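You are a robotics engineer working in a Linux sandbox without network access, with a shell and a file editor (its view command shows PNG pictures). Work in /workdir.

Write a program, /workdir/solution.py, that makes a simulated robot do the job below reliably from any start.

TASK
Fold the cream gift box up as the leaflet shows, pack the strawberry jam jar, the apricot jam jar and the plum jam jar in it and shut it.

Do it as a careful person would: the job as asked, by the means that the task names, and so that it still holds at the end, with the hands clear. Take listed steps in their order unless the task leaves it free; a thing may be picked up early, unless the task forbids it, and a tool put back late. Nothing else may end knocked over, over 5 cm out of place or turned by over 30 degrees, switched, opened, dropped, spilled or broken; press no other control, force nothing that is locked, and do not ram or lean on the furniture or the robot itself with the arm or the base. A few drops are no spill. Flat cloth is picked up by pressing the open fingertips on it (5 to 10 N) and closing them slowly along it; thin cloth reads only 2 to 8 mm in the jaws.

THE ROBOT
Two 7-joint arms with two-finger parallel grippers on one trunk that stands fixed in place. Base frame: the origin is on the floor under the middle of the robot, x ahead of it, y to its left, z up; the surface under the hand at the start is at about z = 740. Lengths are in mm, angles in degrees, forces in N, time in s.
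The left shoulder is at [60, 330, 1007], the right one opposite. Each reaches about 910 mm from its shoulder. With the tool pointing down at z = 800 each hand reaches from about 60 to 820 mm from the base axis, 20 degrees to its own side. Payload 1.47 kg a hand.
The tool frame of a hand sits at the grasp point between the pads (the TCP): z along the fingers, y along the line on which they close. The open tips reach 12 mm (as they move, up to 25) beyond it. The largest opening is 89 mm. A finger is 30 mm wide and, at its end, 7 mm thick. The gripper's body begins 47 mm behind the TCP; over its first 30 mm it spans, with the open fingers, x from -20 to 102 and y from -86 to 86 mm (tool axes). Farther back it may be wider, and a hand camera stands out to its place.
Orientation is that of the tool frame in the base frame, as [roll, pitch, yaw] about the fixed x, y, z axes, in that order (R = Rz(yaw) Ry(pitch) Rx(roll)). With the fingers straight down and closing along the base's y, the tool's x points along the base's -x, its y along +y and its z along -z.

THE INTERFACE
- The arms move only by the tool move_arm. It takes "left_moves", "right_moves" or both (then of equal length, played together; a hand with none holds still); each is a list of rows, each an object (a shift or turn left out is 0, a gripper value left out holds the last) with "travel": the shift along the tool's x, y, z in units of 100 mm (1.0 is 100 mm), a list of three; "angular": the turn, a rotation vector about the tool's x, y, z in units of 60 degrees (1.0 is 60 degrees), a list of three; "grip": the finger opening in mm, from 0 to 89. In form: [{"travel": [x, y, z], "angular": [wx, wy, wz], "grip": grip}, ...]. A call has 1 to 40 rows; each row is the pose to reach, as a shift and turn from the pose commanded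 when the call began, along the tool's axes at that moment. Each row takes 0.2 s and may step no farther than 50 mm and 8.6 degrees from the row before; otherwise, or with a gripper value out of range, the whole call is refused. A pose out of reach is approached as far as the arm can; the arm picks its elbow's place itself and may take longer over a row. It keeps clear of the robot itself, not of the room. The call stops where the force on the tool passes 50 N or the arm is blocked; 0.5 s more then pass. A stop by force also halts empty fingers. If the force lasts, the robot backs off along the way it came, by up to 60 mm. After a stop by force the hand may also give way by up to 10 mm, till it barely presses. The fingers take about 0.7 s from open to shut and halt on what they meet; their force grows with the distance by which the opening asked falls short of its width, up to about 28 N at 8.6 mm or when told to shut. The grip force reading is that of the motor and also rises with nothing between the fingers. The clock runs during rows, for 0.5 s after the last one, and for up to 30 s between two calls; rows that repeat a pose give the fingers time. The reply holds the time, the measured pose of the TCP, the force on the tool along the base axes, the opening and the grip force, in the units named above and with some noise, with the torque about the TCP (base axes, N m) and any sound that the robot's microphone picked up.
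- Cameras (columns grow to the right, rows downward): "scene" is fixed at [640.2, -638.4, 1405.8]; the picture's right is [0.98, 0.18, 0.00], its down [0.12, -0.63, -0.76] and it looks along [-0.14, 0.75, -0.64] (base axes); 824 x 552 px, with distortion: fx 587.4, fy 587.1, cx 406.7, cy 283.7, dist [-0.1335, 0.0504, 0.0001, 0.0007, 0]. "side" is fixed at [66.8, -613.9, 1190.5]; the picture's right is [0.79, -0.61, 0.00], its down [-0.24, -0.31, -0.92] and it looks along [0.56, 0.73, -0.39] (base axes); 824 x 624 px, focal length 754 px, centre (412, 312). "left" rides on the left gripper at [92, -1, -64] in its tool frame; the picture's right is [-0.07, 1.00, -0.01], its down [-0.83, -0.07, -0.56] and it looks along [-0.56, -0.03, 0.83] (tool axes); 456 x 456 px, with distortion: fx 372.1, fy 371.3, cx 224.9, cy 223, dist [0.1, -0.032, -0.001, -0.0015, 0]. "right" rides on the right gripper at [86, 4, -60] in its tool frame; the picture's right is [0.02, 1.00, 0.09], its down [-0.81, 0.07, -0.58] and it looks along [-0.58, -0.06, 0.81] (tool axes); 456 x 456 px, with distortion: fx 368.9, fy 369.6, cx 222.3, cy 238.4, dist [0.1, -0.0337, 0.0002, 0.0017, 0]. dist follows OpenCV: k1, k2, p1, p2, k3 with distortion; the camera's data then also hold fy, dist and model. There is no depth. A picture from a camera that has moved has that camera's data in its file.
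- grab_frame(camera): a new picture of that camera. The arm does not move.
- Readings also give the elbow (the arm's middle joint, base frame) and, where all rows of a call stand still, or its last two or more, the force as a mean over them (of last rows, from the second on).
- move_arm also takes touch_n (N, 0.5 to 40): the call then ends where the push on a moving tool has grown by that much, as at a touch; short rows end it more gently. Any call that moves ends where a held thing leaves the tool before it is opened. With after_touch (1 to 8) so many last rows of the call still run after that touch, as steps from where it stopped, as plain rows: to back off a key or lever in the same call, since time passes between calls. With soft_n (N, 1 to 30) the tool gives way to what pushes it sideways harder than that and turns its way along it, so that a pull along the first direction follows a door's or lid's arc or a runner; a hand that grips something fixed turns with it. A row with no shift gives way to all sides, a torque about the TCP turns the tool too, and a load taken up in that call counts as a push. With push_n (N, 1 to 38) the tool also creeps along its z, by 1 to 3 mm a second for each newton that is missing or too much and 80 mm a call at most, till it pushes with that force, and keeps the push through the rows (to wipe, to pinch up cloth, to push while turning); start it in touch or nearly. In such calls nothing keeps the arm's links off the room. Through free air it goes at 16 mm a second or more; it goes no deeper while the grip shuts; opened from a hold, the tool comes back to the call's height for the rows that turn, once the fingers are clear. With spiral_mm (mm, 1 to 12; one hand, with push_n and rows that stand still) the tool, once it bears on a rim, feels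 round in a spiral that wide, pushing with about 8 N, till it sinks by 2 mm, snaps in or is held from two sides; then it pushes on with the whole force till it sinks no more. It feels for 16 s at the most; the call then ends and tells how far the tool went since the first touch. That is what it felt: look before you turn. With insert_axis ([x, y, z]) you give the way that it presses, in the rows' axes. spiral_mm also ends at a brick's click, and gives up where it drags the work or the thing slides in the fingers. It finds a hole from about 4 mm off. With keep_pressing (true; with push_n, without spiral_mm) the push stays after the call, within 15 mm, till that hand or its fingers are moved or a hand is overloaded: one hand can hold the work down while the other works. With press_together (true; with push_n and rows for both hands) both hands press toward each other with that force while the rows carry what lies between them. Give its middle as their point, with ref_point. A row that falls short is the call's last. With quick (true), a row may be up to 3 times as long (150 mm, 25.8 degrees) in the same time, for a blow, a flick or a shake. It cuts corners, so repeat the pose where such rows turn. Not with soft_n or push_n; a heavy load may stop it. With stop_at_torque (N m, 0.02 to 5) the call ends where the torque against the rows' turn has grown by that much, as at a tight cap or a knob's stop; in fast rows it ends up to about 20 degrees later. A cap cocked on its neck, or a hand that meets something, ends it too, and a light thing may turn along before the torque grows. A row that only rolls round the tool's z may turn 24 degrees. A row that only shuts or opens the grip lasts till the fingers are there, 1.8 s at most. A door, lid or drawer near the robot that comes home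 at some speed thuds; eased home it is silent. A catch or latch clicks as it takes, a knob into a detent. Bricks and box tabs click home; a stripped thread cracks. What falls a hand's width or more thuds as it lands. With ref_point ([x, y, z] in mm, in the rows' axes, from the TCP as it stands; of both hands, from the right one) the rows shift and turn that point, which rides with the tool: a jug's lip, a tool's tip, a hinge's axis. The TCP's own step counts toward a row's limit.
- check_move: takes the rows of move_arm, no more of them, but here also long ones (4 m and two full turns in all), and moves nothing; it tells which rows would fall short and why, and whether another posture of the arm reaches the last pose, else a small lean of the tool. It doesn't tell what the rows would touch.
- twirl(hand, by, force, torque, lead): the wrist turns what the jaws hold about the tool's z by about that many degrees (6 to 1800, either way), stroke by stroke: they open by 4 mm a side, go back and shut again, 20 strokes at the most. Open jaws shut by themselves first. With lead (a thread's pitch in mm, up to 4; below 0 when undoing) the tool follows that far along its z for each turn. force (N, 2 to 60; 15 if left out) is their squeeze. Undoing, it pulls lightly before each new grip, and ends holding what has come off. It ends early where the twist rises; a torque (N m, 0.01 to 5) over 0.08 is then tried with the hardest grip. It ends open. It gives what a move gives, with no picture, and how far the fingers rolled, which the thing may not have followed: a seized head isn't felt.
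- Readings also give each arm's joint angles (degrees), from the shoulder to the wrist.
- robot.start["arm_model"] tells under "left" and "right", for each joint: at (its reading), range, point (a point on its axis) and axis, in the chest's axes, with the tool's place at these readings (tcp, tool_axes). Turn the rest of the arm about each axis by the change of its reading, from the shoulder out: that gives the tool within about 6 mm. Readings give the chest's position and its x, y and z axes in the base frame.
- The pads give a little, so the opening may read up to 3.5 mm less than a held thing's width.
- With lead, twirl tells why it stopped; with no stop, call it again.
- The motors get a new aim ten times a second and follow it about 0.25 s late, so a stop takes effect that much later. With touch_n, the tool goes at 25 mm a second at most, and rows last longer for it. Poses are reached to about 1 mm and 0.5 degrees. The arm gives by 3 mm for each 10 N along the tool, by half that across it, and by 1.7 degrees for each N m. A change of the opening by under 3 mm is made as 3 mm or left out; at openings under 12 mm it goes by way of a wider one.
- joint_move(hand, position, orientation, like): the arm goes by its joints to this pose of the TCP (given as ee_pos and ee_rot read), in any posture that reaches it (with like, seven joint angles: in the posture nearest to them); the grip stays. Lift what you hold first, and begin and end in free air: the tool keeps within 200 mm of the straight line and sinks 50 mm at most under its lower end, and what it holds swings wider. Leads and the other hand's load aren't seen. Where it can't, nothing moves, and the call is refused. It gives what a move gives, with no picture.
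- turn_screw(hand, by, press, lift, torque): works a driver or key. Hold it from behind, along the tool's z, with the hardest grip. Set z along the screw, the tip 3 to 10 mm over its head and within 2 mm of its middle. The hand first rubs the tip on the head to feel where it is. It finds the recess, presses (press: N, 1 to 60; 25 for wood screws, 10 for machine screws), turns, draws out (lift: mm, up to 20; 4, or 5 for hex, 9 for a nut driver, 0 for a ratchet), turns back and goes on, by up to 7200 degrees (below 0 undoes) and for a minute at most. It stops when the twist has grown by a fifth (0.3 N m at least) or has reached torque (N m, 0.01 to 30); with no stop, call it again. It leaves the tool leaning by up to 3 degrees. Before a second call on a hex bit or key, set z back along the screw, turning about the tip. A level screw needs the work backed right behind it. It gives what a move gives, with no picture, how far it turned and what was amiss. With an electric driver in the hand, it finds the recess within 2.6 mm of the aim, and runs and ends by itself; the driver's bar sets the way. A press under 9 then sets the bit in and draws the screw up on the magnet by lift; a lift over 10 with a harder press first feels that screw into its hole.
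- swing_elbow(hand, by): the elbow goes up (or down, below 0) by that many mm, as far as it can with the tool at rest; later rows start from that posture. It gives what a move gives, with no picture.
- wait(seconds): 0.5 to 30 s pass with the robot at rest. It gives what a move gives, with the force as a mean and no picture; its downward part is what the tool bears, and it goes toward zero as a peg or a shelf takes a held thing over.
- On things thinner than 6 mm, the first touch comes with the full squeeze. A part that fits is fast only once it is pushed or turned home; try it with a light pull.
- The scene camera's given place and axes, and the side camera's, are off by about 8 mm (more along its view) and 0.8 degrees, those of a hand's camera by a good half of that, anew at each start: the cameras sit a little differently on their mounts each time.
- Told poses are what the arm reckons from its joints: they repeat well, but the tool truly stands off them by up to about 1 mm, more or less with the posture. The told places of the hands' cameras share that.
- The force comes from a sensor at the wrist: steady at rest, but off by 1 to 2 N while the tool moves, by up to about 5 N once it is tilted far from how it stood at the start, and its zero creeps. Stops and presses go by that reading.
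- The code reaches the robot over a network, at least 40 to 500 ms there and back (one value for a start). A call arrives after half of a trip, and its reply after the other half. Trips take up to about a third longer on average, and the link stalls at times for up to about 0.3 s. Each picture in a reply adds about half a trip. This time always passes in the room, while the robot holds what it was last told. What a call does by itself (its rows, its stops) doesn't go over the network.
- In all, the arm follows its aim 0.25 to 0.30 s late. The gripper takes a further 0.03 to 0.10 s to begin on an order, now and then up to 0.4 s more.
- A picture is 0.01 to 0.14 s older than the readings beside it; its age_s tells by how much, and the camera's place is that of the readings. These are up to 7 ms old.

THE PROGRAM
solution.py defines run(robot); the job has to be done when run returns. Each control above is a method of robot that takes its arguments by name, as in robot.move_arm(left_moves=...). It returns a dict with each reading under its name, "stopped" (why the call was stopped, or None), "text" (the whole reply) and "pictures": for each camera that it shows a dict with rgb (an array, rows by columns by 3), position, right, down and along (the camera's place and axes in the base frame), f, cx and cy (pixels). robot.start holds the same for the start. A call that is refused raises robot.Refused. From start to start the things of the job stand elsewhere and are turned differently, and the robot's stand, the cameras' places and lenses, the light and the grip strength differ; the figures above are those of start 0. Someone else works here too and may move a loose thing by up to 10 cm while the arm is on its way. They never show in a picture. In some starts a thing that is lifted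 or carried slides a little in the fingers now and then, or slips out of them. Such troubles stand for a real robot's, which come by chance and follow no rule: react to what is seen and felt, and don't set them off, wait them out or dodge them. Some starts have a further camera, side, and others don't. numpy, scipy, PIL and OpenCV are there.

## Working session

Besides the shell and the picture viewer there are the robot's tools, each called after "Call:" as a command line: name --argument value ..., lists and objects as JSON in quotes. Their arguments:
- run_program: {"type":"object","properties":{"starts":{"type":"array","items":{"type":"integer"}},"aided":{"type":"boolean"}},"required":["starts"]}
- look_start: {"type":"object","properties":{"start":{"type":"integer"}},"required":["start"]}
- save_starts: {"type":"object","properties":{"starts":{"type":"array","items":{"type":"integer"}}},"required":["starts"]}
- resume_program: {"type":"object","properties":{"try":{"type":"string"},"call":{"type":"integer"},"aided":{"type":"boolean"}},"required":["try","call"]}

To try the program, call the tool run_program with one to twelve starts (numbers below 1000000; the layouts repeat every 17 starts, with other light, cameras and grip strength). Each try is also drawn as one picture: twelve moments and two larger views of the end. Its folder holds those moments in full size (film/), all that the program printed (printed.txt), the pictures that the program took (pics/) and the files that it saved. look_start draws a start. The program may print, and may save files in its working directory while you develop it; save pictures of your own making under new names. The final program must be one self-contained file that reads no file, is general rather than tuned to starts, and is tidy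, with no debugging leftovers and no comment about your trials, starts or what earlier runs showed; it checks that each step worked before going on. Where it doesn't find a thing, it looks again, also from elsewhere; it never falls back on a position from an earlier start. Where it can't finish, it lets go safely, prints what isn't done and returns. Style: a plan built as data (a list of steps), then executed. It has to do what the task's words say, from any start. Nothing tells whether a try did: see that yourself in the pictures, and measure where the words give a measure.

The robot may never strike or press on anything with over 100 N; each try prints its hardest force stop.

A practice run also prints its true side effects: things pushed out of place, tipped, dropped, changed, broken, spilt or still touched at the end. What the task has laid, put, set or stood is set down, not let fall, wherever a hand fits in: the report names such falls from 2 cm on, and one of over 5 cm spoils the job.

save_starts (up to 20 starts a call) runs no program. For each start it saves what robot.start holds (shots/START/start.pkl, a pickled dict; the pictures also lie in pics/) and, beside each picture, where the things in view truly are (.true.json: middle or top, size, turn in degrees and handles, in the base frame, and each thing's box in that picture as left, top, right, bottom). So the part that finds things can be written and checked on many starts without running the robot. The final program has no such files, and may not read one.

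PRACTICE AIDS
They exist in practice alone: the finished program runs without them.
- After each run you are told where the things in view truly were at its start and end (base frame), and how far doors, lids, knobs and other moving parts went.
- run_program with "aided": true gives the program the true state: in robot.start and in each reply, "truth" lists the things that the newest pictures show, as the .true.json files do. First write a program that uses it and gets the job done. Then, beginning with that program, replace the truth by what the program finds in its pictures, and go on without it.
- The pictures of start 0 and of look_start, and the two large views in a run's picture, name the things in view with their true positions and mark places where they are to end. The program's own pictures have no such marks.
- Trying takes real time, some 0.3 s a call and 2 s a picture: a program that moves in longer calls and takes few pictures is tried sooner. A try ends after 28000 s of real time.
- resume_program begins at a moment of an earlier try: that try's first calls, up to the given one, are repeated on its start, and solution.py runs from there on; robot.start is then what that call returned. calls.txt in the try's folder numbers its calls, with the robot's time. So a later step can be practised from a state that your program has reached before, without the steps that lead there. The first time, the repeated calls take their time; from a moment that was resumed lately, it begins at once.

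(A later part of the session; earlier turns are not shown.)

```bash
cd /workdir && cat src/c_vision.py
```

```text
# ---------------------------------------------------------------- pictures

ROBOT_FRONT = 170
TABLE_RIM = 12
TINT = np.float32([[1, 1, 0.12], [-1, 0, 0], [0, -1, 0]])
MOUNT_SPREAD = {False: vec(6, 6, 10, 0.7, 0.7, 0.7), True: vec(3, 3, 5, 0.4, 0.4, 0.4)}


def robot_spheres(rig, camera):
    """Spheres (x, y, z, radius) that cover what the camera can see of the robot."""
    spheres = []
    for hand in HANDS:
        position, axes, opening = rig.pose(hand)
        tip = finger_reach(opening)
        parts = [(x, side * (opening / 2 + out), tip - up, radius) for side in (1, -1) for x in (8, -8)
                 for out, up, radius in ((3, 6, 10), (8, 20, 13), (13, 36, 16), (20, 58, 24))]
        if hand != camera:
            parts += [(0, 0, -85, 58), (-45, 0, -95, 30), (90, 0, -80, 32), (55, 0, -110, 20)]
            joints = rig.arms[hand].forward(rig.joints(hand))[2]
            links = [(joints[0] - 267 * EZ, joints[0], 70), (joints[0], joints[3], 85),
                     (joints[3], joints[4], 95), (joints[4], joints[6], 65)]
            spheres += [(*point, radius) for a, b, radius in links for point in np.linspace(a, b, 5)]
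        spheres += [(*(position + axes @ part[:3]), part[3]) for part in parts]
    return np.array(spheres)


class View:
    """A picture and its camera, whose mount is corrected by a shift and a turn."""

    def __init__(self, camera, picture, spheres, mount):
        self.camera, self.picture, self.spheres, self.mount = camera, picture, spheres, mount
        self.rgb = np.asarray(picture["rgb"], np.float32)
        self.told_axes = Rotation.from_matrix(
            np.column_stack([picture[key] for key in ("right", "down", "along")])).as_matrix()
        self._slopes = {}

    @property
    def eye(self):
        return self.picture["position"] + self.told_axes @ self.mount[:3]

    def project(self, points, nudge=np.zeros(6)):
        """Pixels of points in the base frame; points out of view fall outside the picture."""
        axes = self.told_axes @ cv2.Rodrigues(np.radians(self.mount[3:] + nudge[3:]))[0]
        eye = self.eye + self.told_axes @ nudge[:3]
        x, y, z = np.moveaxis((points - eye.astype(points.dtype)) @ axes.astype(points.dtype), -1, 0)
        z = np.maximum(z, 1)
        x, y = x / z, y / z
        k1, k2, p1, p2, k3 = map(float, self.picture.get("dist", [0] * 5))
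        r = np.minimum(x * x + y * y, 1.2)
        u = x * k + 2 * p1 * x * y + p2 * (r + 2 * x * x)
        v = y * k + p1 * (r + 2 * y * y) + 2 * p2 * x * y
        f = float(self.picture["f"])
        return np.stack([f * u + self.picture["cx"], float(self.picture.get("fy", f)) * v + self.picture["cy"]], -1)

    def shows(self, points):
        """Which points are in the picture and not behind the robot."""
        pixels = self.project(points)
        seen = np.all((pixels > 3) & (pixels < vec(*self.rgb.shape[1::-1]) - 4), axis=-1)
        rays = points - self.eye
        lengths = np.sum(rays * rays, axis=-1)
        for *centre, radius in self.spheres:
            centre = centre - self.eye
            along = rays @ centre
            share = np.clip(along / lengths, 0, 1)
            seen &= centre @ centre - 2 * share * along + share * share * lengths > radius * radius
        return seen

    def slopes(self, blur):
        """The gradient of the picture's paleness; with blur, its strength is evened out first."""
        if blur not in self._slopes:
            paleness = self.rgb @ np.float32([0, 0.3, 0.7]) + 12
            slope = np.dstack(np.gradient(cv2.GaussianBlur(paleness, (0, 0), 0.7 + blur / 6))[::-1])
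            slope /= cv2.GaussianBlur(paleness, (0, 0), 8)[..., None]
            if blur:
                slope = cv2.GaussianBlur(slope / (np.linalg.norm(slope, axis=2, keepdims=True) + 0.04), (0, 0), blur)
            self._slopes[blur] = slope
        return self._slopes[blur]


def sample(image, pixels):
    """The image's values at pixels, for an array of pixels of two or three dimensions."""
    grid = np.asarray(pixels, np.float32).reshape(-1, *pixels.shape[-2:])
    values = cv2.remap(image, grid, None, cv2.INTER_LINEAR)
    return values.reshape(pixels.shape[:-1] + image.shape[2:])


Outline = namedtuple("Outline", "index points pixels normals signed")


def visible_outline(model, view, whole=False):
    """The cut edges that a view shows. Those that are signed must be darker on the outside."""
    points, normals, faces = model.cut_edges(view.eye)
    sight, tangents = unit(view.eye - points), np.cross(normals, faces)
    pixels = view.project(points)
    across = unit((view.project(points + tangents) - pixels) @ [[0, -1], [1, 0]] + 1e-9)
    lying = (points[:, 2] < model["z"] + 2 * CARD) & (faces[:, 2] > 0.9)
    signed = lying | (np.sum(normals * sight, axis=1) > 0.25)
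    shown = (np.abs(np.sum(tangents * sight, axis=1)) < 0.9) & (np.sum(faces * sight, axis=1) > 0.15)
    if not whole:
        shown &= view.shows(points) & ~model.hides(view.eye, points)
    index = np.flatnonzero(shown)
    return Outline(index, points[index], pixels[index], across[index], signed[index])


def edge_response(view, outline, blur, pixels):
    slope = sample(view.slopes(blur), pixels)
    across = -(slope[..., 0] * outline.normals[:, 0] + slope[..., 1] * outline.normals[:, 1])
    along = slope[..., 0] * outline.normals[:, 1] - slope[..., 1] * outline.normals[:, 0]
    return np.where(outline.signed, across, np.abs(across)) - 0.5 * np.abs(along)


def match_edges(view, outline, window):
    """For each point, how many pixels outward the likeliest edge lies, and how clear it is (0 to 1)."""
    offsets = np.arange(-window - 0.5, window + 0.6, 0.5)
    response = edge_response(view, outline, 0, outline.pixels + offsets[:, None, None] * outline.normals)
    response = ndimage.gaussian_filter1d(response, 1, axis=0, mode="nearest")
    before, here, after = response[:-2], response[1:-1], response[2:]
    peaks = np.where((here >= before) & (here > after), np.maximum(here, 0), 0)
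    best = np.argmax(peaks / (1 + (offsets[1:-1, None] / window) ** 2), axis=0), np.arange(peaks.shape[1])
    fraction = (after - before)[best] / (2 * np.maximum((2 * here - before - after)[best], 1e-9))
    return offsets[1:-1][best[0]] + 0.5 * np.clip(fraction, -1, 1), np.clip(peaks[best] / 0.03 - 0.3, 0, 1)


def search_place(model, views, reach, turn, step):
    """The place and yaw within reach of the model's at which its outline matches best."""
    offsets = np.arange(-(reach // step), reach // step + 1) * step
    shifts = np.float32([(x, y, 0) for x in offsets for y in offsets])
    blur, best = round(0.6 * step), (-np.inf, model)
    for yaw in model["yaw"] + np.linspace(-turn, turn, 2 * round(2.4 * turn / step) + 1):
        turned, scores = model.changed({"yaw": yaw}), np.zeros(len(shifts))
        for view in views:
            outline = visible_outline(turned, view, whole=reach > 150)
            outline = Outline(*(field[::max(1, round(step / 2.5))] for field in outline))
            if len(outline.index):
                pixels = view.project(outline.points.astype(np.float32) + shifts[:, None])
                scores += edge_response(view, outline, blur, pixels).sum(axis=1)
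        if scores.max() > best[0]:
            x, y, _ = model.origin + shifts[scores.argmax()]
            best = scores.max(), turned.changed({"x": x, "y": y})
    return best[1]


def search_fold(box, views, panel, angles):
    """The box with one panel at that of the angles at which its outline matches best."""
    def score(angle):
        folded = box.changed({panel: angle})
        outlines = [(view, visible_outline(folded, view)) for view in views]
        return sum(np.sum(edge_response(view, outline, 1, outline.pixels) - 0.1)
                   for view, outline in outlines if len(outline.index)) - min(3, abs(angle - box[panel]) / 8)

    return box.changed({panel: max(angles, key=score)})


def fit(model, views, spreads, cameras=(), windows=(8, 5, 3, 2, 2)):
    """Fit the model's values named in spreads, and the mounts of the cameras, to the edges in the views."""
    names, start = list(spreads), model
    mounts = {view.camera: view.mount for view in views if view.camera in cameras}
    spread = np.concatenate([list(spreads.values())] + [MOUNT_SPREAD[camera in HANDS] for camera in mounts])
    for window in windows:
        nudged, rows = [model.changed({name: model[name] + 0.1}) for name in names], []
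        for view in views:
            outline = visible_outline(model, view)
            if len(outline.index) < 5:
                continue
            moved = [view.project(other.cut_edges(view.eye)[0][outline.index]) for other in nudged]
            moved += [view.project(outline.points, nudge * (camera == view.camera))
                      for camera in mounts for nudge in 0.1 * np.eye(6)]
            slopes = 10 * np.sum((np.array(moved) - outline.pixels) * outline.normals, axis=2)
            rows.append(np.column_stack([*match_edges(view, outline, window), slopes.T]))
        if not rows:
            break
        rows = np.vstack(rows)
        drift = np.concatenate([[model[name] - start[name] for name in names], *mounts.values()])
        step = robust_step(rows[:, 2:], rows[:, 0], rows[:, 1], window / 3.5, drift, spread)
        model = model.changed({name: model[name] + change for name, change in zip(names, step)})
        for mount, change in zip(mounts.values(), step[len(names):].reshape(-1, 6)):
            mount += change
    return model


def robust_step(slopes, misses, weights, scale, drift, spread):
    """Least squares that discounts outliers and keeps each value near its start."""
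    step = np.zeros(len(spread))
    for _ in range(5):
        weighted = slopes.T * weights / (1 + ((misses - slopes @ step) / scale) ** 2) / max(1, scale) ** 2
        step = np.linalg.solve(weighted @ slopes + np.diag(spread ** -2.0), weighted @ misses - drift / spread ** 2)
    return step


def agreement(model, views):
    """How many outline points the views show, and the share of them that lie on an edge."""
    hits = [np.zeros(0)]
    for view in views:
        outline = visible_outline(model, view)
        if len(outline.index):
            offset, clarity = match_edges(view, outline, 2)
            hits.append(clarity * (np.abs(offset) < 1.5))
    hits = np.concatenate(hits)
    return len(hits), hits.sum() / max(1, len(hits))


def aim_camera(model, views, camera):
    """Turn a camera's mount until the outline falls roughly on the model's edges in its pictures."""
    views = [view for view in views if view.camera == camera]
    shifts = np.float32([(u, v) for u in range(-26, 27, 2) for v in range(-26, 27, 2)])
    scores = -0.02 * np.sum(shifts ** 2, axis=1)
    for view in views:
        outline = visible_outline(model, view)
        if len(outline.index):
            scores += edge_response(view, outline, 3, outline.pixels + shifts[:, None]).sum(axis=1)
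    u, v = np.degrees(shifts[scores.argmax()] / views[0].picture["f"])
    views[0].mount[3:5] += v, -u


def level_grid(centre, reach, cell):
    offsets = np.arange(-reach, reach, cell) + cell / 2
    return np.float32(centre + np.stack(np.meshgrid(offsets, offsets, [0], indexing="ij"), -1)[:, :, 0])


def top_view(view, grid, box=None):
    """The picture laid on a level grid of points, and where it shows them."""
    points = grid[2::4, 2::4]
    shown = view.shows(points)
    if box:
        shown &= ~box.hides(view.eye, points.reshape(-1, 3)).reshape(shown.shape)
    return sample(view.rgb, view.project(grid)), cv2.resize(np.float32(shown), grid.shape[:2]) > 0.9


def ring_score(image, radius):
    """From -1 to 1: how evenly the image falls off outward on a circle about each pixel."""
    slopes = np.array(np.gradient(cv2.GaussianBlur(image, (0, 0), 0.7)))
    slopes /= np.linalg.norm(slopes, axis=0) + 0.04
    offsets = np.mgrid[-12:13, -12:13]
    distance = np.linalg.norm(offsets, axis=0) + 1e-6
    ring = np.exp(-(distance - radius) ** 2)
    return -sum(cv2.filter2D(slope, -1, offset * ring / distance / ring.sum()) for slope, offset in zip(slopes, offsets))


def find_jars(views, box, like, reach):
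    """Up to three jars like the given one and within reach of it: white lid labels with a coloured dot."""
    cell = 2
    grid = level_grid(like.origin, reach, cell)
    total, weight = np.zeros(grid.shape[:2]), np.full(grid.shape[:2], min(0.15, 0.03 * len(views)))
    for view in views:
        rgb, shown = top_view(view, grid, box)
        whiteness = np.log(rgb[..., 2] + 15) - 0.5 * np.log(rgb[..., 0] + 15)
        label = np.max([ring_score(whiteness, size * LABEL_SHARE * like["width"] / cell) for size in (0.88, 0.95, 1.02)], axis=0)
        dot = ndimage.maximum_filter(-ring_score(whiteness, 0.145 * like["width"] / cell), 7)
        trust = ndimage.minimum_filter(shown, 11) * (1 if view.camera in HANDS else 0.4)
        total += trust * np.minimum(label, dot + 0.15)
        weight += trust
    scores, jars = total / weight, []
    while len(jars) < 3 and scores.max() > 0.45:
        x, y, _ = centre = grid.reshape(-1, 3)[scores.argmax()]
        jars.append(like.changed({"x": float(x), "y": float(y)}))
        scores[np.linalg.norm(grid - centre, axis=2) < 35] = 0
    return jars


class Table:
    """The bare part of the table's top, found by its colour beside the flat blank, and its front edge."""

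    CELL, REACH = 5, 800

    def __init__(self, views, box, jars):
        self.grid = grid = level_grid(box.origin, self.REACH, self.CELL)
        covered = box.hides(box.origin + 1e5 * EZ, grid.reshape(-1, 3), margin=8).reshape(grid.shape[:2])
        beside = ndimage.binary_dilation(covered, iterations=6) & ~covered
        wood = self._like_colour(views, beside) & ~covered
        for jar in jars:
            covered |= np.linalg.norm((grid - jar.origin)[..., :2], axis=2) < 45
        wood = ndimage.binary_opening(wood, iterations=2)
        parts, _ = ndimage.label(ndimage.binary_closing(wood | covered, iterations=1))
        bare = ndimage.binary_fill_holes(parts == parts[len(grid) // 2, len(grid) // 2])
        self.normal, self.edge = self._front_edge(grid[bare & wood])
        free = (bare | (self.depth(grid) < 25)) & (grid[..., 0] > ROBOT_FRONT)
        self.room = self.CELL * ndimage.distance_transform_edt(ndimage.binary_closing(free, iterations=6))

    def _like_colour(self, views, reference):
        votes = np.zeros(reference.shape)
        for camera in {view.camera for view in views}:
            tops = [top_view(view, self.grid) for view in views if view.camera == camera]
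            tints = [np.log(cv2.GaussianBlur(rgb, (0, 0), 0.7) + 5) @ TINT for rgb, _ in tops]
            samples = np.vstack([tint[shown & reference] for tint, (_, shown) in zip(tints, tops)])
            if len(samples) > 100:
                for tint, (_, shown) in zip(tints, tops):
                    alike = np.linalg.norm(tint - np.median(samples, axis=0), axis=2) < 0.17
                    votes += shown * (alike - 0.45)
        return votes > 0

    @staticmethod
    def _front_edge(cells):
        """The line that faces the robot and at which the cells begin most abruptly."""
        lines = []
        for azimuth in range(-70, 71):
            before = np.cumsum(np.histogram(cells @ heading(azimuth), 1000, (0, 1000))[0])
            rise = before[40:] - 3 * before[20:-20] + 2 * before[:-40]
            lines.append((rise.max(), azimuth, rise.argmax() + 20))
        _, azimuth, distance = max(lines)
        return heading(azimuth), distance - TABLE_RIM

    def depth(self, points):
        """How far points lie behind the front edge."""
        return points @ self.normal - self.edge

    def clearance(self, points):
        """How far points lie from anything that stands on or by the table."""
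        cells = np.round((points - self.grid[0, 0])[..., :2] / self.CELL).astype(int).clip(0, len(self.grid) - 1)
        return self.room[cells[..., 0], cells[..., 1]]
```

```bash
cd /workdir && cat src/d_job.py src/e_prepare.py
```

```text
# ---------------------------------------------------------------- what is known, and the hands at the box

Tip = namedtuple("Tip", "point axes opening spot", defaults=(0, (0, 0, 0)))
Tip.__doc__ = "A hand in the box frame. The spot, in tool axes from the middle of the fingertips, is at the point."

MIRROR_X, MIRROR_Y = np.diag([-1.0, 1, 1]), np.diag([1.0, -1, 1])
FROM_FRONT, FROM_SIDE, FROM_MIDDLE = down(-90), down(0), down(180)
EASY_REACH = 670


class Job:
    """The robot and all that it has found out."""

    def __init__(self, robot):
        self.robot, self.rig = robot, Rig(robot, robot.start)
        self.mounts = {camera: np.zeros(6) for camera in robot.start["pictures"]}
        self.box = self.table = self.work_place = None
        self.jars, self.packed, self.presses = [], [], {}

    def view(self, camera, picture):
        return View(camera, picture, robot_spheres(self.rig, camera), self.mounts[camera])

    def look(self, cameras=None):
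        self.rig.settle()
        return [self.view(camera, self.robot.grab_frame(camera=camera)["pictures"][camera])
                for camera in cameras or self.mounts]

    def locate(self, views, expected=None, unsure=(), search=0):
        """Find the box anew. The expected folds have just been made; the unsure ones are searched widely."""
        expected = expected or {}
        spreads = {"x": 4, "y": 4, "yaw": 1.5}
        spreads.update({panel.name: 6 if panel.name in expected else 2 for panel in PANELS[1:]
                        if panel.name in expected or panel.name in self.box.state})

        def refined(box):
            box = fit(box, views, spreads, windows=(8, 5))
            for panel in unsure:
                ends = self.box[panel], expected[panel]
                box = search_fold(box.changed({panel: expected[panel]}), views, panel,
                                  np.arange(min(ends) - 10, max(ends) + 25, 2))
            return fit(box, views, spreads, windows=(5, 3, 2, 2))

        guess = self.box.changed(expected)
        box = refined(search_place(guess, views, search, search / 3, 5) if search else guess)
        if agreement(box, views)[1] < 0.55:
            moved = search_place(search_place(guess, views, 120, 30, 8), views, 9, 4, 3)
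            box = max(box, refined(moved), key=lambda option: agreement(option, views)[1])
        self.box = box

    def find_jar_again(self, jar, views):
        """The jar where it stands now, or None."""
        others = [other.origin for other in self.jars + self.packed if other is not jar]
        found = [seen for seen in find_jars(views, self.box, jar, 160)
                 if all(np.linalg.norm(seen.origin - other) > 20 for other in others)]
        if not found:
            return None
        nearest = min(found, key=lambda seen: np.linalg.norm(seen.origin - jar.origin))
        return fit(nearest, views, {"x": 5, "y": 5, "z": 1, "width": 1}, windows=(8, 5, 3, 2))


class Hands:
    """One hand, or both as mirror images, driven in the box frame."""

    def __init__(self, job, *names):
        self.job, self.rig, self.names, self.name = job, job.rig, names, names[0]

    @property
    def box(self):
        return self.job.box

    def pose(self, name, tip):
        point, axes, opening, spot = Tip(*tip)
        if name == LEFT:
            point, axes, spot = MIRROR_X @ point, MIRROR_X @ axes @ MIRROR_Y, MIRROR_Y @ spot
        axes = self.box.axes @ axes
        return Pose(self.box.to_base(point) - axes @ (spot + finger_reach(opening) * EZ), axes, opening)

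    def tip(self, spot=(0, 0, 0)):
        """Where the spot of the fingertips is measured to be."""
        position, axes, opening = self.rig.pose(self.name)
        sign = SIGN[self.name]
        return self.box.from_base(position + axes @ (vec(*spot) * (1, sign, 1) + finger_reach(opening) * EZ)) * (sign, 1, 1)

    def force(self):
        return self.rig.force(self.name) @ self.box.axes * (SIGN[self.name], 1, 1)

    def lean_needed(self, point, least, most):
        """How far the hand has to lean toward the front to reach the point with ease."""
        distance = np.linalg.norm((self.pose(self.name, (point, FROM_FRONT)).position - self.rig.arms[self.name].shoulder)[:2])
        return np.interp(distance, (EASY_REACH - 130, EASY_REACH + 20), (least, most))

    def _move(self, paths, options):
        for name in self.names:
            self.job.presses.pop(name, None)
        stopped = self.rig.move(paths, **options)
        if stopped and "touch_n" not in options:
            raise Setback(stopped)
        return bool(stopped)

    def go(self, tips, **options):
        """Follow the tips. With touch_n, returns whether something was touched."""
        return self._move({name: [self.pose(name, tip) for tip in tips] for name in self.names}, options)

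    def fly(self, *tip):
        self.rig.travel({name: self.pose(name, tip) for name in self.names})

    def shift(self, by, opening=None, **options):
        paths = {}
        for name in self.names:
            aim = self.rig.aim[name]
            paths[name] = [Pose(aim.position + self.box.axes @ (vec(*by) * (SIGN[name], 1, 1)), aim.axes,
                                aim.opening if opening is None else opening)]
        return self._move(paths, options)

    def touch(self, point, axes, opening=0, spot=(0, 0, 0), otherwise=None):
        """Come down on a surface near the point's height, and return its true height."""
        self.go([(point + 4.5 * EZ, axes, opening, spot)], rest=1)
        if self.go([(point - 6 * EZ, axes, opening, spot)], step=1.3, touch_n=2):
            return self.tip(spot)[2]
        if otherwise is None:
            raise Setback("the fingers found nothing to touch")
        self.go([((*point[:2], otherwise), axes, opening, spot)], rest=1)
        return otherwise

    def press(self, force):
        """Press down and keep on; the hand is drawn in by as much as the arm bends out."""
        aim = self.rig.aim[self.name]
        inward = 0.15 * force * unit((self.rig.arms[self.name].shoulder - aim.position) * (1, 1, 0))
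        self._move({self.name: [aim._replace(position=aim.position + inward)]},
                   dict(step=0.04 * force, rest=4, push_n=force, keep_pressing=True, insert_axis=(-aim.axes[2]).tolist()))
        self.job.presses[self.name] = force

    def stop_pressing(self, rise):
        if self.name in self.job.presses:
            self.shift((0, 0, rise), step=20, rest=1)
            self.rig.adopt_measured_pose(self.name)


# ---------------------------------------------------------------- steps: getting ready

HAND_LENGTH = 272
CRAMPED_REACH = 280
BLANK_MIDDLE = vec(0, 50, 0)
FOLLOWS = 0.8

# Each round of looking: x, y to the hand's own side, and the camera's azimuth for the right hand.
SURVEYS = [[(450, 190, 140), (470, 190, 90), (500, 200, 0)],
           [(560, 300, -70), (620, 260, 0), (600, 220, 70), (560, 220, 140)]]
# Circles (X, Y, radius) that the blank and the low parts of the hands need, and the left wrist by the wall.
ROOM = np.array([(side * x, y, radius) for side in (1, -1) for x, y, radius in (
    (0, 50, 170), (50, 250, 40), (90, 185, 60), (170, 0, 140), (265, 0, 65), (235, 110, 65), (235, -110, 65))])
WRIST_ROOM = np.array([(-350, 0, 70), (-350, 118, 70)])
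# Points that must lie on the table.
FOOTING = np.array([(-184, -50, 0), (150, -50, 0), (93, -60, 0), (-93, -60, 0)])
# The farthest and nearest places of the wrists.
WRISTS = {LEFT: np.array([(-100, 0, 260), (-60, -74, 280), (-295, 118, 216), (-277, 123, 166), (-218, 54, 380),
                         (-330, -118, 216)]),
          RIGHT: np.array([(32, 213, 352), (230, 238, 200), (295, 118, 216), (-35, 110, 470), (330, -118, 216)])}


def survey(hands):
    """Find the blank, the jars and the free table, and roughly how the cameras sit."""
    job = hands.job
    views = job.look()
    for stops in SURVEYS:
        for x, y, azimuth in stops:
            job.rig.travel({hand: Pose(vec(x, -SIGN[hand] * y, 1060), down(SIGN[hand] * azimuth), 89) for hand in HANDS})
            views += job.look(HANDS)
        views += job.look([camera for camera in job.mounts if camera not in HANDS])
        guess = Box({"x": 520, "y": -60, "z": 740, "yaw": 0})
        box = search_place(search_place(guess, views[:8], 372, 180, 12), views, 24, 6, 4)
        for camera, mount in job.mounts.items():
            mount[:] = 0
            aim_camera(box, views, camera)
        job.box = box = fit(box, views, {"x": 20, "y": 20, "z": 10, "yaw": 5}, job.mounts, (14, 10, 8, 5, 3, 2, 2, 2))
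        like = Jar({"x": box["x"], "y": box["y"], "z": box["z"] + JAR_HEIGHT, "width": JAR_WIDTH})
        job.jars = [fit(jar, views, {"x": 5, "y": 5, "z": 3, "width": 3}, windows=(4, 3, 2, 2))
                    for jar in find_jars(views, box, like, 680)]
        blank_found = agreement(box, views)[1] > 0.7
        if blank_found and len(job.jars) == 3:
            size = {name: np.median([jar[name] for jar in job.jars]) for name in ("z", "width")}
            job.jars = [jar.changed(size) for jar in job.jars]
            job.table = Table(views, box, job.jars)
            job.work_place = choose_work_place(job)
            return
    raise Setback(f"only {len(job.jars)} jars were found" if blank_found else "the blank was not found")


def excess(values):
    return np.sum(np.maximum(values, 0) ** 2, axis=-1)


def choose_work_place(job):
    """Where the blank has the table under it, room around it and both hands in reach."""
    origins = level_grid(vec(520, -60, job.box["z"]), 300, 5).reshape(-1, 1, 3)
    room, options = np.vstack([ROOM, WRIST_ROOM]), []
    for yaw in range(-150, -29, 2):
        def placed(points):
            return origins + points @ rot(EZ, yaw).T

        reach = np.hstack([np.linalg.norm(placed(WRISTS[hand]) - job.rig.arms[hand].shoulder, axis=2) for hand in HANDS])
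        cost = (excess(room[:, 2] - job.table.clearance(placed(room)))
                + 10 * excess(12 - job.table.depth(placed(FOOTING)))
                + (excess(reach - EASY_REACH) + excess(CRAMPED_REACH - reach)) / 4
                + (yaw + 90) ** 2 + 0.01 * np.sum((origins[:, 0, :2] - (450, -60)) ** 2, axis=1))
        options.append((cost.min(), yaw, *origins[cost.argmin(), 0, :2].tolist()))
    _, yaw, x, y = min(options)
    return job.box.changed({"x": x, "y": y, "yaw": yaw})


def way_to_go(start, goal):
    """The shift of the blank's middle and the turn about it that take it from start to goal."""
    return (goal.to_base(BLANK_MIDDLE) - start.to_base(BLANK_MIDDLE)) * (1, 1, 0), wrap(goal["yaw"] - start["yaw"])


def slid(blank, shift, turn):
    x, y, _ = blank.to_base(BLANK_MIDDLE) + shift - rot(EZ, blank["yaw"] + turn) @ BLANK_MIDDLE
    return blank.changed({"x": x, "y": y, "yaw": wrap(blank["yaw"] + turn)})


def room_to_spare(job, points):
    """How far points lie from the blank on its way and from the room needed for folding it."""
    shift, turn = way_to_go(job.box, job.work_place)
    swept = np.vstack([slid(job.box, shift * min(t, 1), turn * max(t - 1, 0)).to_base(CUT_POINT[::4])
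                       for t in np.linspace(0, 2, 41)])
    centres = job.work_place.to_base(ROOM)[:, :2]
    return np.minimum(cKDTree(swept[:, :2]).query(points[:, :2])[0] - 15,
                      np.min(np.linalg.norm(points[:, None, :2] - centres, axis=2) - ROOM[:, 2], axis=1))


def parking_place(job, jar, hand):
    """The best spot near the jar at which it is out of the way."""
    spots = level_grid(jar.origin, 400, 8).reshape(-1, 3)
    others = np.array([other.origin for other in job.jars if other is not jar])
    reach = np.linalg.norm((spots - job.rig.arms[hand].shoulder)[:, :2], axis=1)
    lacking = [45 - room_to_spare(job, spots), 100 - job.table.clearance(spots), 50 - job.table.depth(spots),
               85 - cKDTree(others).query(spots)[0], reach - 720, 420 - reach]
    return spots[np.argmin(excess(np.transpose(lacking)) + np.linalg.norm(spots - jar.origin, axis=1))].astype(float)


def clear_jars(hands):
    """Set aside the jars that stand in the way."""
    job = hands.job
    for _ in range(5):
        spare = room_to_spare(job, np.array([jar.origin for jar in job.jars]))
        if spare.min() > 25:
            return
        carry = Carry(job, job.jars[spare.argmin()])
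        carry.pick()
        carry.set_aside(parking_place(job, carry.jar, carry.hand))


def slide_stroke(hands, shift, turn):
    """Slide the blank under the fingertips, which stand on its nearer side wall and feel the table's height."""
    job, box = hands.job, hands.box
    shoulder = job.rig.arms[hands.name].shoulder
    midway = slid(box, shift / 2, turn / 2)
    side = 1 if midway.from_base(shoulder)[0] > 0 else -1
    point, axes = vec(122 * side, 0, CARD), FROM_MIDDLE if side > 0 else FROM_SIDE
    hands.fly(point + 100 * EZ, axes, 85)
    level = hands.touch(point + EZ, axes, 85)
    path = [swung(point + (level - CARD - 5) * EZ, axes, BLANK_MIDDLE, EZ, t * turn) for t in np.linspace(0, 1 / FOLLOWS, 9)]
    hands.go([(place + t * shift @ box.axes, turned, 85)
              for t, (place, turned) in zip(np.linspace(0, 1 / FOLLOWS, 9), path)], step=10, turn=4, rest=1)
    hands.shift((0, 0, 100), step=25)
    job.box = slid(box, shift, turn).changed({"z": box["z"] + level - CARD})
    hands.fly((0, 40, 240), axes, 85)
    job.locate(job.look(), search=30)


def slide_blank(hands):
    """Bring the blank to the work place: first its middle, then its turn."""
    job = hands.job
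    job.rig.travel({LEFT: Pose(vec(520, 290, 1020), down(160), 89)})
    job.locate(job.look())
    for stroke in range(14):
        shift, turn = way_to_go(job.box, job.work_place)
        distance = np.linalg.norm(shift)
        if stroke and distance < 9 and abs(turn) < 3:
            return
        most = 30 if distance < 45 else 6
        slide_stroke(hands, shift * min(1, 90 / max(distance, 1)), np.clip(turn, -most, most))
    raise Setback("the blank does not follow the hand")


def calibrate(hands):
    """See the flat blank from all sides, to learn exactly how the cameras sit."""
    job = hands.job
    views = []
    for point, azimuth, cameras in (((190, -30, 220), -130, None), ((160, 110, 200), 90, HANDS),
                                    ((150, 20, 50), 20, HANDS), ((200, 0, 170), 0, None)):
        hands.fly(point, down(azimuth), 89)
        views += job.look(cameras)
    job.box = fit(job.box, views, {"x": 5, "y": 5, "z": 0.05, "yaw": 2}, job.mounts, (10, 6, 4, 3, 2, 2))
```

```bash
cd /workdir && cat src/f_jars.py src/g_fold.py src/h_plan.py
```

```text
# ---------------------------------------------------------------- steps: the jars

GRIP_DEPTH = 13
GRIP_LEAN = 20


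class Carry:
    """One jar on its way from the table to another place."""

    def __init__(self, job, jar):
        self.job, self.rig, self.jar = job, job.rig, jar
        self.hand = min(HANDS, key=lambda hand: np.linalg.norm(jar.origin - job.rig.arms[hand].shoulder))
        self.width = jar["width"]

    def pose(self, lid, azimuth, height, opening):
        """The hand at a height above its grip on a jar with its lid at that place."""
        axes = lean(down(azimuth), azimuth, GRIP_LEAN)
        return Pose(lid + (height - GRIP_DEPTH) * EZ - (finger_reach(self.width) - 3) * axes[:, 2], axes, opening)

    def best_azimuth(self, lid):
        """The side from which the fingers miss the other jars and the arm stands well."""
        job, shoulder = self.job, self.rig.arms[self.hand].shoulder
        others = np.array([jar.origin for jar in job.jars + job.packed if jar is not self.jar])
        inward = azimuth_of(shoulder - lid)

        def cost(turn):
            azimuth = inward + turn
            fingers = lid + np.outer((36, -36), heading(azimuth + 90))
            wrist = lid + HAND_LENGTH * sind(GRIP_LEAN) * heading(azimuth)
            reach = np.linalg.norm((wrist - shoulder)[:2])
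            return excess(vec(4 * (48 - cKDTree(others).query(fingers)[0].min()), reach - EASY_REACH,
                              (400 - reach) / 3, 70 - job.table.clearance(wrist))) + abs(turn + 45 * SIGN[self.hand]) / 4

        return inward + min((-SIGN[self.hand] * turn for turn in range(35, 326, 5)), key=cost)

    def go(self, poses, **options):
        return self.rig.move({self.hand: poses}, **options)

    def update(self, jar):
        self.job.jars[self.job.jars.index(self.jar)] = self.jar = jar

    def holds(self):
        return self.rig.pose(self.hand).opening > 0.75 * self.width

    def rise(self, height):
        """Go straight up until the TCP is that high over the table."""
        aim = self.rig.aim[self.hand]
        lacking = self.job.box["z"] + height - aim.position[2]
        if lacking > 1:
            self.go([aim._replace(position=aim.position + lacking * EZ)])

    def approach(self):
        """Come down over the jar, looking at each height whether it still stands there."""
        heights = [150, 40]
        for _ in range(9):
            azimuth = self.best_azimuth(self.jar.origin)
            self.rig.travel({self.hand: self.pose(self.jar.origin, azimuth, heights[0], self.width + 20)})
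            seen = self.job.find_jar_again(self.jar, self.job.look([self.hand] if heights[0] < 200 else None))
            if seen is None:
                heights = [260, 150, 40] if heights[0] >= 150 else [150, 40]
                continue
            moved = np.linalg.norm(seen.origin - self.jar.origin)
            self.update(seen)
            heights = heights[1:] if moved < 12 else [150, 40]
            if not heights:
                return azimuth
            if moved >= 12:
                self.rise(120)
        raise Setback("a jar is no longer to be seen")

    def pick(self):
        azimuth, lid = self.approach(), self.jar.origin
        self.go([self.pose(lid, azimuth, 27, self.width + 20)])
        blocked = self.go([self.pose(lid, azimuth, 0, self.width + 20)], step=5, touch_n=6)
        if not blocked:
            self.go([self.pose(lid, azimuth, 0, 0)])
        if blocked or not self.holds():
            raise Setback("the fingers missed the jar")
        self.width = self.rig.pose(self.hand).opening + 1.3
        self.go([self.pose(lid, azimuth, height, 0) for height in (8, 60)], step=20)
        self.check_hold()

    def check_hold(self):
        if not self.holds():
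            x, y, _ = self.rig.pose(self.hand).position
            self.update(self.jar.changed({"x": x, "y": y}))
            raise Setback("the jar slipped out of the fingers")

    def set_down(self, lid, azimuth):
        self.check_hold()
        self.go([self.pose(lid, azimuth, 12, 0)], step=20, rest=1)
        self.go([self.pose(lid, azimuth, -6, 0)], step=2, touch_n=2)
        self.go([self.rig.aim[self.hand]._replace(opening=self.width + 6)], rest=1)
        self.go([self.pose(lid, azimuth, 30, self.width + 6)], step=15)
        self.update(self.jar.changed(dict(zip("xyz", lid))))

    def set_aside(self, lid):
        azimuth = self.best_azimuth(lid)
        self.rig.travel({self.hand: self.pose(lid, azimuth, 60, 0)}, quick=False)
        self.set_down(lid, azimuth)
        self.rise(220)

    def set_in_box(self, spot):
        box = self.job.box
        lid, azimuth = box.to_base((*spot, self.jar["z"] - box["z"] + CARD)), box["yaw"] - 90
        gate = box.to_base((200 * SIGN[self.hand], -25, JAR_HEIGHT))
        before = lid - 15 * box.axes[:, 1]
        self.rig.travel({self.hand: self.pose(gate, azimuth, 85, 0)}, quick=False)
        self.check_hold()
        self.go([self.pose(before, azimuth, 80, 0), self.pose(lid, azimuth, 50, 0)], step=30)
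        self.set_down(lid, azimuth)
        self.job.jars.remove(self.jar)
        self.job.packed.append(self.jar)
        self.go([self.pose(before, azimuth, 80, self.width + 6), self.pose(gate, azimuth, 100, self.width + 6)])


def pack_jar(hands, spot):
    job = hands.job
    carry = Carry(job, min(job.jars, key=lambda jar: np.linalg.norm(jar.origin - job.box.origin)))
    carry.pick()
    carry.set_in_box(spot)


# ---------------------------------------------------------------- steps: folding
# A crease springs back to about half of the angle that it was bent to, so each one is overbent.

FRONT, BACK = -1, 1
END_NAME = {FRONT: "front", BACK: "back"}
PAD = 16
ARM_STIFFNESS = 2.2


def view_from_side(hands):
    hands.fly((200, 0, 110), FROM_SIDE, 60)


def view_from_front(hands):
    hands.fly((180, -80, 110), down(-100), 60)


def hold_down(hands, x, opening, force):
    axes, spot = lean(FROM_SIDE, 0, 22), (PAD, 0, 0)
    hands.stop_pressing(50)
    hands.fly((x, 0, 55), axes, opening, spot)
    hands.touch(vec(x, 0, CARD), axes, opening, spot)
    hands.press(force)


def hold_inside(hands):
    """Nudge the lid back with the hand and press on the base between the raised walls."""
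    hands.fly((60, -65, 85), FROM_SIDE, 30)
    hands.go([((60, -4, 85), FROM_SIDE, 30)], step=25)
    hands.touch(vec(60, -4, CARD), FROM_SIDE, 30)
    hands.press(22)


def leave_hold(hands, out):
    hands.stop_pressing(90)
    hands.shift((out, -20, 0))
    view_from_front(hands)


def hold_side_wall(hands):
    axes = lean(FROM_FRONT, -90, hands.lean_needed((90, 0, 0), 8, 25))
    hands.fly((100, -30, 85), axes, 26)
    hands.go([(point, axes, 26) for point in ((89.8, -12, 75), (89.8, -8, 30))])
    hands.go([((89.8, -8, 30), axes)])
    hands.shift((0, 0, -2), step=1, rest=1)
    if hands.rig.pose(hands.name).opening < 6:
        raise Setback("the fingers missed the side wall")


def leave_side_wall(hands):
    hands.shift((0, 0, 2), 26, rest=3)
    hands.shift((0, -12, 60))
    hands.shift((100, -20, 10))
    view_from_front(hands)


def rub_up_edge(hands, edge, path, force=7):
    """Push a pad against a cut edge that lies on the table and carry it up along a path of (in, up)."""
    def at(inward, up):
        return vec(edge[0] + PAD - inward, edge[1], up), FROM_SIDE

    hands.fly(*at(-9, 40))
    level = hands.touch(*at(-9, 0), otherwise=0.5) - 0.2
    unloaded, inward = hands.force()[0], force / ARM_STIFFNESS
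    for _ in range(4):
        hands.go([at(inward, level)], step=3, rest=1)
        lacking = force - (hands.force()[0] - unloaded)
        if abs(lacking) < 1.8:
            break
        inward += lacking / ARM_STIFFNESS
    hands.go([at(inward + more, level + up) for more, up in path], step=7, rest=1)
    hands.go([at(-12, path[-1][1]), at(-12, path[-1][1] + 20)], step=12)


def bend_ear(hands, end):
    path = [(51 - 51 * cosd(a) + 2.5 * sind(a), 51 * sind(a) + 2.5 * cosd(a) - 2.5) for a in np.linspace(0, 45, 8)[1:]]
    rub_up_edge(hands, (140, 78 * end), path)
    view_from_side(hands)


def bend_side(hands):
    rub_up_edge(hands, (212, 0), 0, [(0.6, 10), (3, 21), (6.5, 32), (11.5, 42), (21, 52)], 7)
    hands.fly((230, -80, 90), down(-100), 60)


def raise_wall(hands, end, tilt):
    """Get a finger under the bent ear, pinch it and swing its wall up. The hand begins tilted toward that end."""
    axes = rot(EY, 45) @ lean(down(90 * end), 90 * end, tilt)
    grip = vec(107, 78 * end, 18.5)

    def under(point, opening=44):
        return point, axes, opening, (0, end * opening / 2, 0)

    def raised(by):
        return swung(grip, axes, (0, HALF_DEPTH * end, CARD / 2), end * EX, by)

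    low = 8 + PAD * sind(tilt) * cosd(45)
    hands.fly(*under((150, 78 * end, 45)))
    hands.go([under((145, 78 * end, low)), under((130, 78 * end, low))]
             + [under(grip + (1.5, 0, -1.5), opening) for opening in (44, 34, 24, 14, 6)] + [(grip, axes)], step=12, rest=3)
    if hands.rig.pose(hands.name).opening < 0.5:
        raise Setback("the fingers missed the ear")
    hands.go([raised(by) for by in range(5, 66, 5)], rest=1)
    point, turned = raised(32)
    hands.go([raised(by) for by in (56, 48, 40, 32)] + [(point, turned, 30)] * 3 + [(point - 50 * turned[:, 2], turned, 30)])
    hands.shift((20, 0, 30))
    view_from_side(hands)


def push_until_hard(hands, pushing, spot):
    """Fold a wall on inward until it lies almost on the base."""
    for angle in range(148, 190, 5):
        hands.go([pushing(angle)], step=3, rest=2)
        if np.linalg.norm(hands.force()) > 40 or hands.tip(spot)[2] < 13:
            return


def pad_on_flap(angle, length, overlap):
    """Where (out, up) from its hinge a pad's corner is that pushes a flap's rim to the angle."""
    if angle <= 90:
        return length * cosd(angle) + 1.5 * sind(angle), max(5, 1.5 + length * sind(angle) - overlap)
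    return point_on_flap(angle, length - overlap)


def point_on_flap(angle, radius):
    """A point (out, up) of a flap's outer face."""
    return radius * cosd(angle) + 1.5 * sind(angle), 1.5 + radius * sind(angle) - 1.5 * cosd(angle)


def crease_back_wall(hands):
    """Pull the lid upright by its rim, then slide down behind it and overbend the back wall."""
    spot = (PAD, 0, 0)

    def at(x, out, up, tilt, opening):
        return (x, HALF_DEPTH + out, up), lean(FROM_FRONT, 90, tilt), opening, spot

    def pulling(angle):
        return at(32, *pad_on_flap(angle, 218, 25), np.interp(angle, (30, 70, 90, 110), (-15, 0, 0, 15)), 30)

    def pushing(angle, radius=53, x=0, opening=0):
        return at(x, *point_on_flap(angle, radius), np.interp(angle, (122, 137, 160), (25, 18, 10)), opening)

    hands.fly((150, -20, 200), down(-110), 30)
    hands.fly(*at(32, 198, 165, -20, 30))
    hands.go([at(32, 211, 85, -15, 30)] + [pulling(angle) for angle in range(30, 111, 10)])
    hands.go([pushing(118, 130, 15, 30), pushing(120, 80), pushing(122), pushing(130), pushing(140)], step=20)
    push_until_hard(hands, pushing, spot)
    hands.go([pushing(150), pushing(135), pushing(125, 55), pushing(115, 130, 15), pulling(100), pulling(85),
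              at(32, 16, 235, 0, 30)], rest=2)
    hands.fly((60, -100, 235), FROM_FRONT, 60)


def crease_front_wall(hands):
    """Push the front wall up by its rim and overbend it."""
    spot, x, start = (-PAD, 0, 0), -24, min(hands.box["front wall"], 90)

    def pushing(angle, away=0):
        out, up = pad_on_flap(angle, WALL_HEIGHT, np.interp(angle, (20, 45, 90, 130), (16, 10, 7, 8)))
        return (x, -HALF_DEPTH - out - away, up), lean(FROM_FRONT, -90, np.interp(angle, (90, 130), (0, 20))), 0, spot

    hands.fly((x, -125, 90), FROM_FRONT, 0, spot)
    hands.go([pushing(start, 10)] + [pushing(angle) for angle in np.linspace(start, 140, 16)], step=15)
    push_until_hard(hands, pushing, spot)
    hands.go([pushing(angle) for angle in range(150, 74, -15)] + [((x, -80, 75), FROM_FRONT, 0, spot)], rest=2)
    hands.fly((150, -120, 110), FROM_FRONT, 60)


def fold_ear(hands, end):
    """Sweep the ear round its hinge from behind, and on until it lies almost against its wall."""
    outside = lean(FROM_FRONT, 0, 42)
    inside = lean(outside, -90, 14) if end == BACK else outside

    def at(x, inward, z=14, axes=outside):
        return (x, end * (57.5 - inward), z), axes

    hands.fly(*at(185, -60, 40))
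    hands.go([at(160, -60), at(113, -60)], step=25)
    hands.go([at(116, -50), at(126, -34), at(131, -16), at(129, 0), at(123, 13), at(113, 24, 15), at(97, 32, 17, inside),
              at(80, 41, 18, inside), at(64, 38, 18, inside), at(59, 29, 18, inside)], step=14, rest=1)
    hands.go([at(62, 38, 22, inside), at(66, 40, 78, inside), at(170, 40, 78)], step=25)
    view_from_front(hands)


def raise_side(hands):
    """Slip a finger under the bent side panel and swing it upright."""
    def at(x, z):
        return (x, -2, z), lean(FROM_FRONT, 0, 40), 24, (0, -12, 0)

    def raised(angle, radius=104):
        return at(SIDE_HINGE + radius * cosd(angle), 1.5 + radius * sind(angle))

    hands.fly(*at(226, 40))
    hands.go([at(224, 6.5), at(212, 6.5), at(200, 7)] + [raised(angle) for angle in range(10, 101, 10)], step=20)
    hands.go([raised(85), raised(70), raised(55), raised(50, 150)], step=30)
    hands.fly((205, -70, 130), down(-110), 60)


def roll_side(hands):
    """Push the side upright, roll its inner wall over the ears and squeeze both walls together."""
    tilt = hands.lean_needed((60, 0, 0), 0, 15)
    axes, corner = lean(FROM_FRONT, -90, tilt), PAD * sind(tilt)

    def pushing(x, z, opening=56):
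        turned = lean(down(np.interp(x, (90, 200), (-90, -115))), -90, tilt)
        return (x, -4, z), turned, opening, (0, opening / 2 + 5, 0)

    def raising(angle):
        return pushing(SIDE_HINGE + 102 * cosd(angle), 1.5 + 102 * sind(angle), np.interp(angle, (45, 85), (16, 56)))

    def rolling(outer, roll):
        top = WALL_HEIGHT * heading(outer)[:2] + WALL_TOP * heading(outer + roll / 2)[:2]
        return pushing(*(top + point_on_flap(outer + roll, 45) + (SIDE_HINGE, corner)))

    def astride(inner, outer, z):
        return ((inner + outer) / 2, -4, z + corner), axes, outer - inner

    hands.fly(*pushing(205, 120, 16))
    hands.go([pushing(205, 68, 16)] + [raising(angle) for angle in range(42, 93, 10)] + [rolling(87, 30)], step=20)
    hands.go([rolling(85, roll) for roll in (45, 60, 75, 90)], step=7)
    if hands.go([astride(*place) for place in ((51, 104, 61), (52, 102, 53), (53, 100, 46), (57, 98, 33),
                                               (60, 98, 25), (63, 98, 17))], step=4, rest=1, touch_n=15):
        raise Setback("the inner wall jammed")
    hands.go([astride(*place) for place in ((67, 97, 16), (71, 96, 16.5), (75, 95.5, 17), (79, 95, 17.5),
                                            (83, 95, 18), (89.8, 89.8, 18))], step=1, rest=4)
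    thickness = hands.rig.pose(hands.name).opening
    hands.go([astride(78, 102, z) for z in (18, 18, 18, 80)], rest=1)
    if not 7 < thickness < 13:
        raise Setback("the inner wall did not come down")
    hands.go([astride(88, 88, 75)], rest=2)
    hands.go([astride(86, 86, 66), astride(86, 86, 55)], step=2, rest=1)
    hands.go([astride(86, 86, 80)])
    view_from_front(hands)


def bend_wings(hands):
    """Pinch the wings of the upright lid from above and turn them forward."""
    axes, grip = lean(FROM_MIDDLE, 0, 22), vec(116, 54, 128)

    def turned(angle):
        return swung(grip, axes, (WING_HINGE, 54, 0), -EZ, angle)

    hands.fly((230, -30, 210), axes, 30)
    hands.fly((150, 54, 200), axes, 30)
    hands.go([(grip, axes, 30)])
    hands.go([(grip, axes)])
    hands.go([turned(angle) for angle in range(8, 97, 8)])
    point, axes_at_rest = turned(50)
    hands.go([turned(angle) for angle in range(90, 49, -8)] + [(point, axes_at_rest, 30)] * 3
             + [(point - 45 * axes_at_rest[:, 2], axes_at_rest, 30)])


def crease_wings(hands):
    """Take each wing and the lid between the fingers and close the wing onto the lid."""
    axes = lean(FROM_MIDDLE, 0, 55)

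    def at(x, front, back):
        return (x, front, 126), axes, back - front, (PAD, (front - back) / 2, 0)

    def closed(angle, radius, back):
        return at(82.5 + radius * cosd(angle), 56 - radius * sind(angle), back)

    hands.fly(*at(150, 25, 70))
    hands.go([at(125, 27, 70), closed(50, 38, 68), closed(75, 37, 68), closed(100, 35, 66)], step=10)
    hands.go([closed(120, 35, 65), closed(140, 34, 63), closed(160, 33, 61), at(50, 52, 60)], step=6, rest=2)
    hands.go([closed(150, 33, 62), closed(120, 35, 66), closed(95, 40, 68), at(110, 14, 70), at(190, 14, 70)], step=15)
    hands.fly((190, -70, 170), down(-100), 60)


def on_flap(lid, flap, along):
    """A point (Y, Z) of the tuck flap's outer face, or with a flap angle of 0 and along below 0, of the lid's."""
    hinge = vec(57.5, 59.3) + LID_LENGTH * heading(90 + lid)[:2]
    return hinge + along * heading(90 + lid + flap)[:2] + 1.5 * heading(lid + flap)[:2]


def bend_flap(hands):
    """Press on the tuck flap's top edge and carry it forward and down."""
    axes, lid = down(-110), hands.box["lid"] + 1.36 * (hands.box["back wall"] - 90)
    y, z = on_flap(lid, 0, FLAP_LENGTH)
    hands.fly((150, -40, 245), axes)
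    hands.go([((0, y, 240), axes)])
    offset = hands.touch(vec(0, y, z - 1), axes) - z

    def bent(more, flap):
        return (0, *on_flap(lid + more, flap, FLAP_LENGTH) + (0, offset)), axes

    hands.go([bent(3, 15), bent(6, 30), bent(8, 45)], step=5)
    hands.go([bent(10, 60), bent(12, 75), bent(13, 88)], step=7)
    hands.go([bent(10, 70), bent(7, 50)])
    hands.shift((0, 0, 30))
    hands.fly((110, 0, 240), FROM_SIDE, 50)


def behind_wall(x, y, z):
    return (x, y, z), lean(down(102), 12, 62), 0, (-PAD, 0, 0)


def back_the_box(hands):
    """Set the fingertips behind the back wall, so that it can't give way."""
    hands.fly(*behind_wall(150, 85, 80))
    hands.go([behind_wall(110, 80, 45), behind_wall(45, 72, 38)])
    hands.go([behind_wall(45, 57.5, 38)], step=3)


def leave_back(hands):
    hands.go([behind_wall(45, 72, 38), behind_wall(150, 85, 80)], step=20)
    hands.fly((200, 0, 170), FROM_SIDE, 60)


def shut_lid(hands):
    """With one finger on the flap and one on the lid, steer the flap in behind the front wall, then press."""
    x = -35

    def steering(lid, flap, along=32, squeeze=0):
        front = on_flap(lid, flap, along)
        span = on_flap(lid, 0, -34) - squeeze * heading(lid)[:2] - front
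        tilt, opening = (azimuth_of(span), np.linalg.norm(span)) if azimuth_of(span) > -18 else (-18, 52)
        return Tip((x, *front), lean(FROM_MIDDLE, -90, tilt), opening, (0, -opening / 2, 0))

    def pressing(lid, tilt):
        return (x, *on_flap(lid, 0, -34)), lean(FROM_MIDDLE, -90, tilt), 48, (0, 24, 0)

    first = steering(0, 46, 29)
    hands.fly(*first._replace(point=(x, first.point[1], 230)))
    hands.go([steering(0, 48, 29), steering(8, 60, 30), steering(18, 72, 31), steering(32, 84)], step=10)
    for lid, flap in ((42, 94), (52, 106), (58, 115), (64, 118), (70, 115), (74, 106)):
        hands.go([steering(lid, flap, squeeze=1)], step=5, rest=1)
    for lid, tilt in ((76, 20), (80, 6), (86, -5), (91, -8)):
        hands.go([pressing(lid, tilt)], step=4, rest=1)
    hands.shift((0, 0, 40), step=10, rest=3)
    hands.shift((0, 0, 90))
    hands.fly((110, -70, 150), down(-100), 60)


# ---------------------------------------------------------------- the plan

Step = namedtuple("Step", "name hands action arguments folds checks back", defaults=((), None, {}, 0))
Step.__doc__ = """An action of some hands. After a step with folds (panels and their usual angles) the box is
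found anew, and the panels in checks must lie in their ranges. A failed step is taken up again, back steps earlier."""

TRIES = 3


def end_wall_steps(end, tilt):
    wall, ear = f"{END_NAME[end]} wall", f"right {END_NAME[end]} ear"
    return [
        Step(f"bend the {ear} up", [RIGHT], bend_ear, [end], {ear: 19}, {ear: (12, 70)}),
        Step(f"raise the {wall}", [RIGHT], raise_wall, [end, tilt], {wall: 26, ear: 24}, {wall: (17, 80)}, back=1),
    ]


def overbend_step(end, action):
    wall = f"{END_NAME[end]} wall"
    ears = {f"{side} {END_NAME[end]} ear": -43 for side in HANDS}
    return Step(f"fold the {wall} upright", [RIGHT], action, [], {wall: 98, **ears}, {wall: (84, 120)})


def side_steps(side):
    outer, top, inner = f"{side} outer wall", f"{side} wall top", f"{side} inner wall"
    ears = {end: f"{side} {END_NAME[end]} ear" for end in (FRONT, BACK)}
    return [Step(f"fold the {ear} in", [side], fold_ear, [end], {ear: 83}, {ear: (68, 115)}) for end, ear in ears.items()] + [
        Step(f"bend the {side} side up", [side], bend_side, [], {outer: 1, top: 10, inner: 2}, {top: (4, 60)}),
        Step(f"raise the {side} side", [side], raise_side, [], {outer: 45, top: 12, inner: 4}, {outer: (28, 80)}, back=1),
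        Step(f"roll the {inner} in", [side], roll_side, [],
             {outer: 90, top: 89, inner: 91, ears[FRONT]: 90, ears[BACK]: 90, "front wall": 89, "back wall": 89},
             {outer: (83, 97)}),
    ]


PLAN = [
    Step("find the blank and the jars", HANDS, survey),
    Step("set aside the jars that are in the way", HANDS, clear_jars),
    Step("slide the blank to the work place", [RIGHT], slide_blank),
    Step("measure the blank closely", HANDS, calibrate),
    Step("hold the base down", [LEFT], hold_down, [50, 60, 22], {}),
    *end_wall_steps(BACK, 28),
    *end_wall_steps(FRONT, 12),
    Step("hold the left side down", [LEFT], hold_down, [184, 85, 28], {"lid": 0, "tuck flap": 0}),
    overbend_step(BACK, crease_back_wall),
    overbend_step(FRONT, crease_front_wall),
    Step("hold the base between the walls", [RIGHT], hold_inside),
    Step("let go of the left side", [LEFT], leave_hold, [0], {"back wall": 89}, {"back wall": (70, 110)}),
    *side_steps(LEFT),
    Step("hold the left wall", [LEFT], hold_side_wall),
    Step("let go of the base", [RIGHT], leave_hold, [130], {}),
    *side_steps(RIGHT),
    Step("let go of the left wall", [LEFT], leave_side_wall, [], {}),
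    Step("pack the first jar", HANDS, pack_jar, [(0, 24)], {}),
    Step("pack the second jar", HANDS, pack_jar, [(35, -16)], {}),
    Step("pack the third jar", HANDS, pack_jar, [(-35, -16)], {}),
    Step("bend the lid's wings", HANDS, bend_wings, [], {"left lid wing": 48, "right lid wing": 48},
         {"left lid wing": (25, 100), "right lid wing": (25, 100)}),
    Step("fold the lid's wings", HANDS, crease_wings, [], {"left lid wing": 91, "right lid wing": 91, "lid": 3},
         {"left lid wing": (80, 110), "right lid wing": (80, 110)}),
    Step("bend the tuck flap", [RIGHT], bend_flap, [], {"tuck flap": 45, "lid": 6}, {"tuck flap": (33, 80)}),
    Step("back the box", [LEFT], back_the_box, [], {}),
    Step("shut the lid", [RIGHT], shut_lid, [], {"lid": 90, "tuck flap": 89}, {"lid": (86, 100)}),
    Step("take the hands away", [LEFT], leave_back, [], {"lid": 90}, {"lid": (86, 100)}),
]


def take_step(job, step):
    step.action(Hands(job, *step.hands), *step.arguments)
    if step.folds is not None:
        job.locate(job.look(), step.folds, step.checks)
    for panel, (low, high) in step.checks.items():
        if not low <= job.box[panel] <= high:
            raise Setback(f"the {panel} stands at {job.box[panel]:.0f} degrees")


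def run(robot):
    job = Job(robot)
    for step in PLAN:
        take_step(job, step)
```

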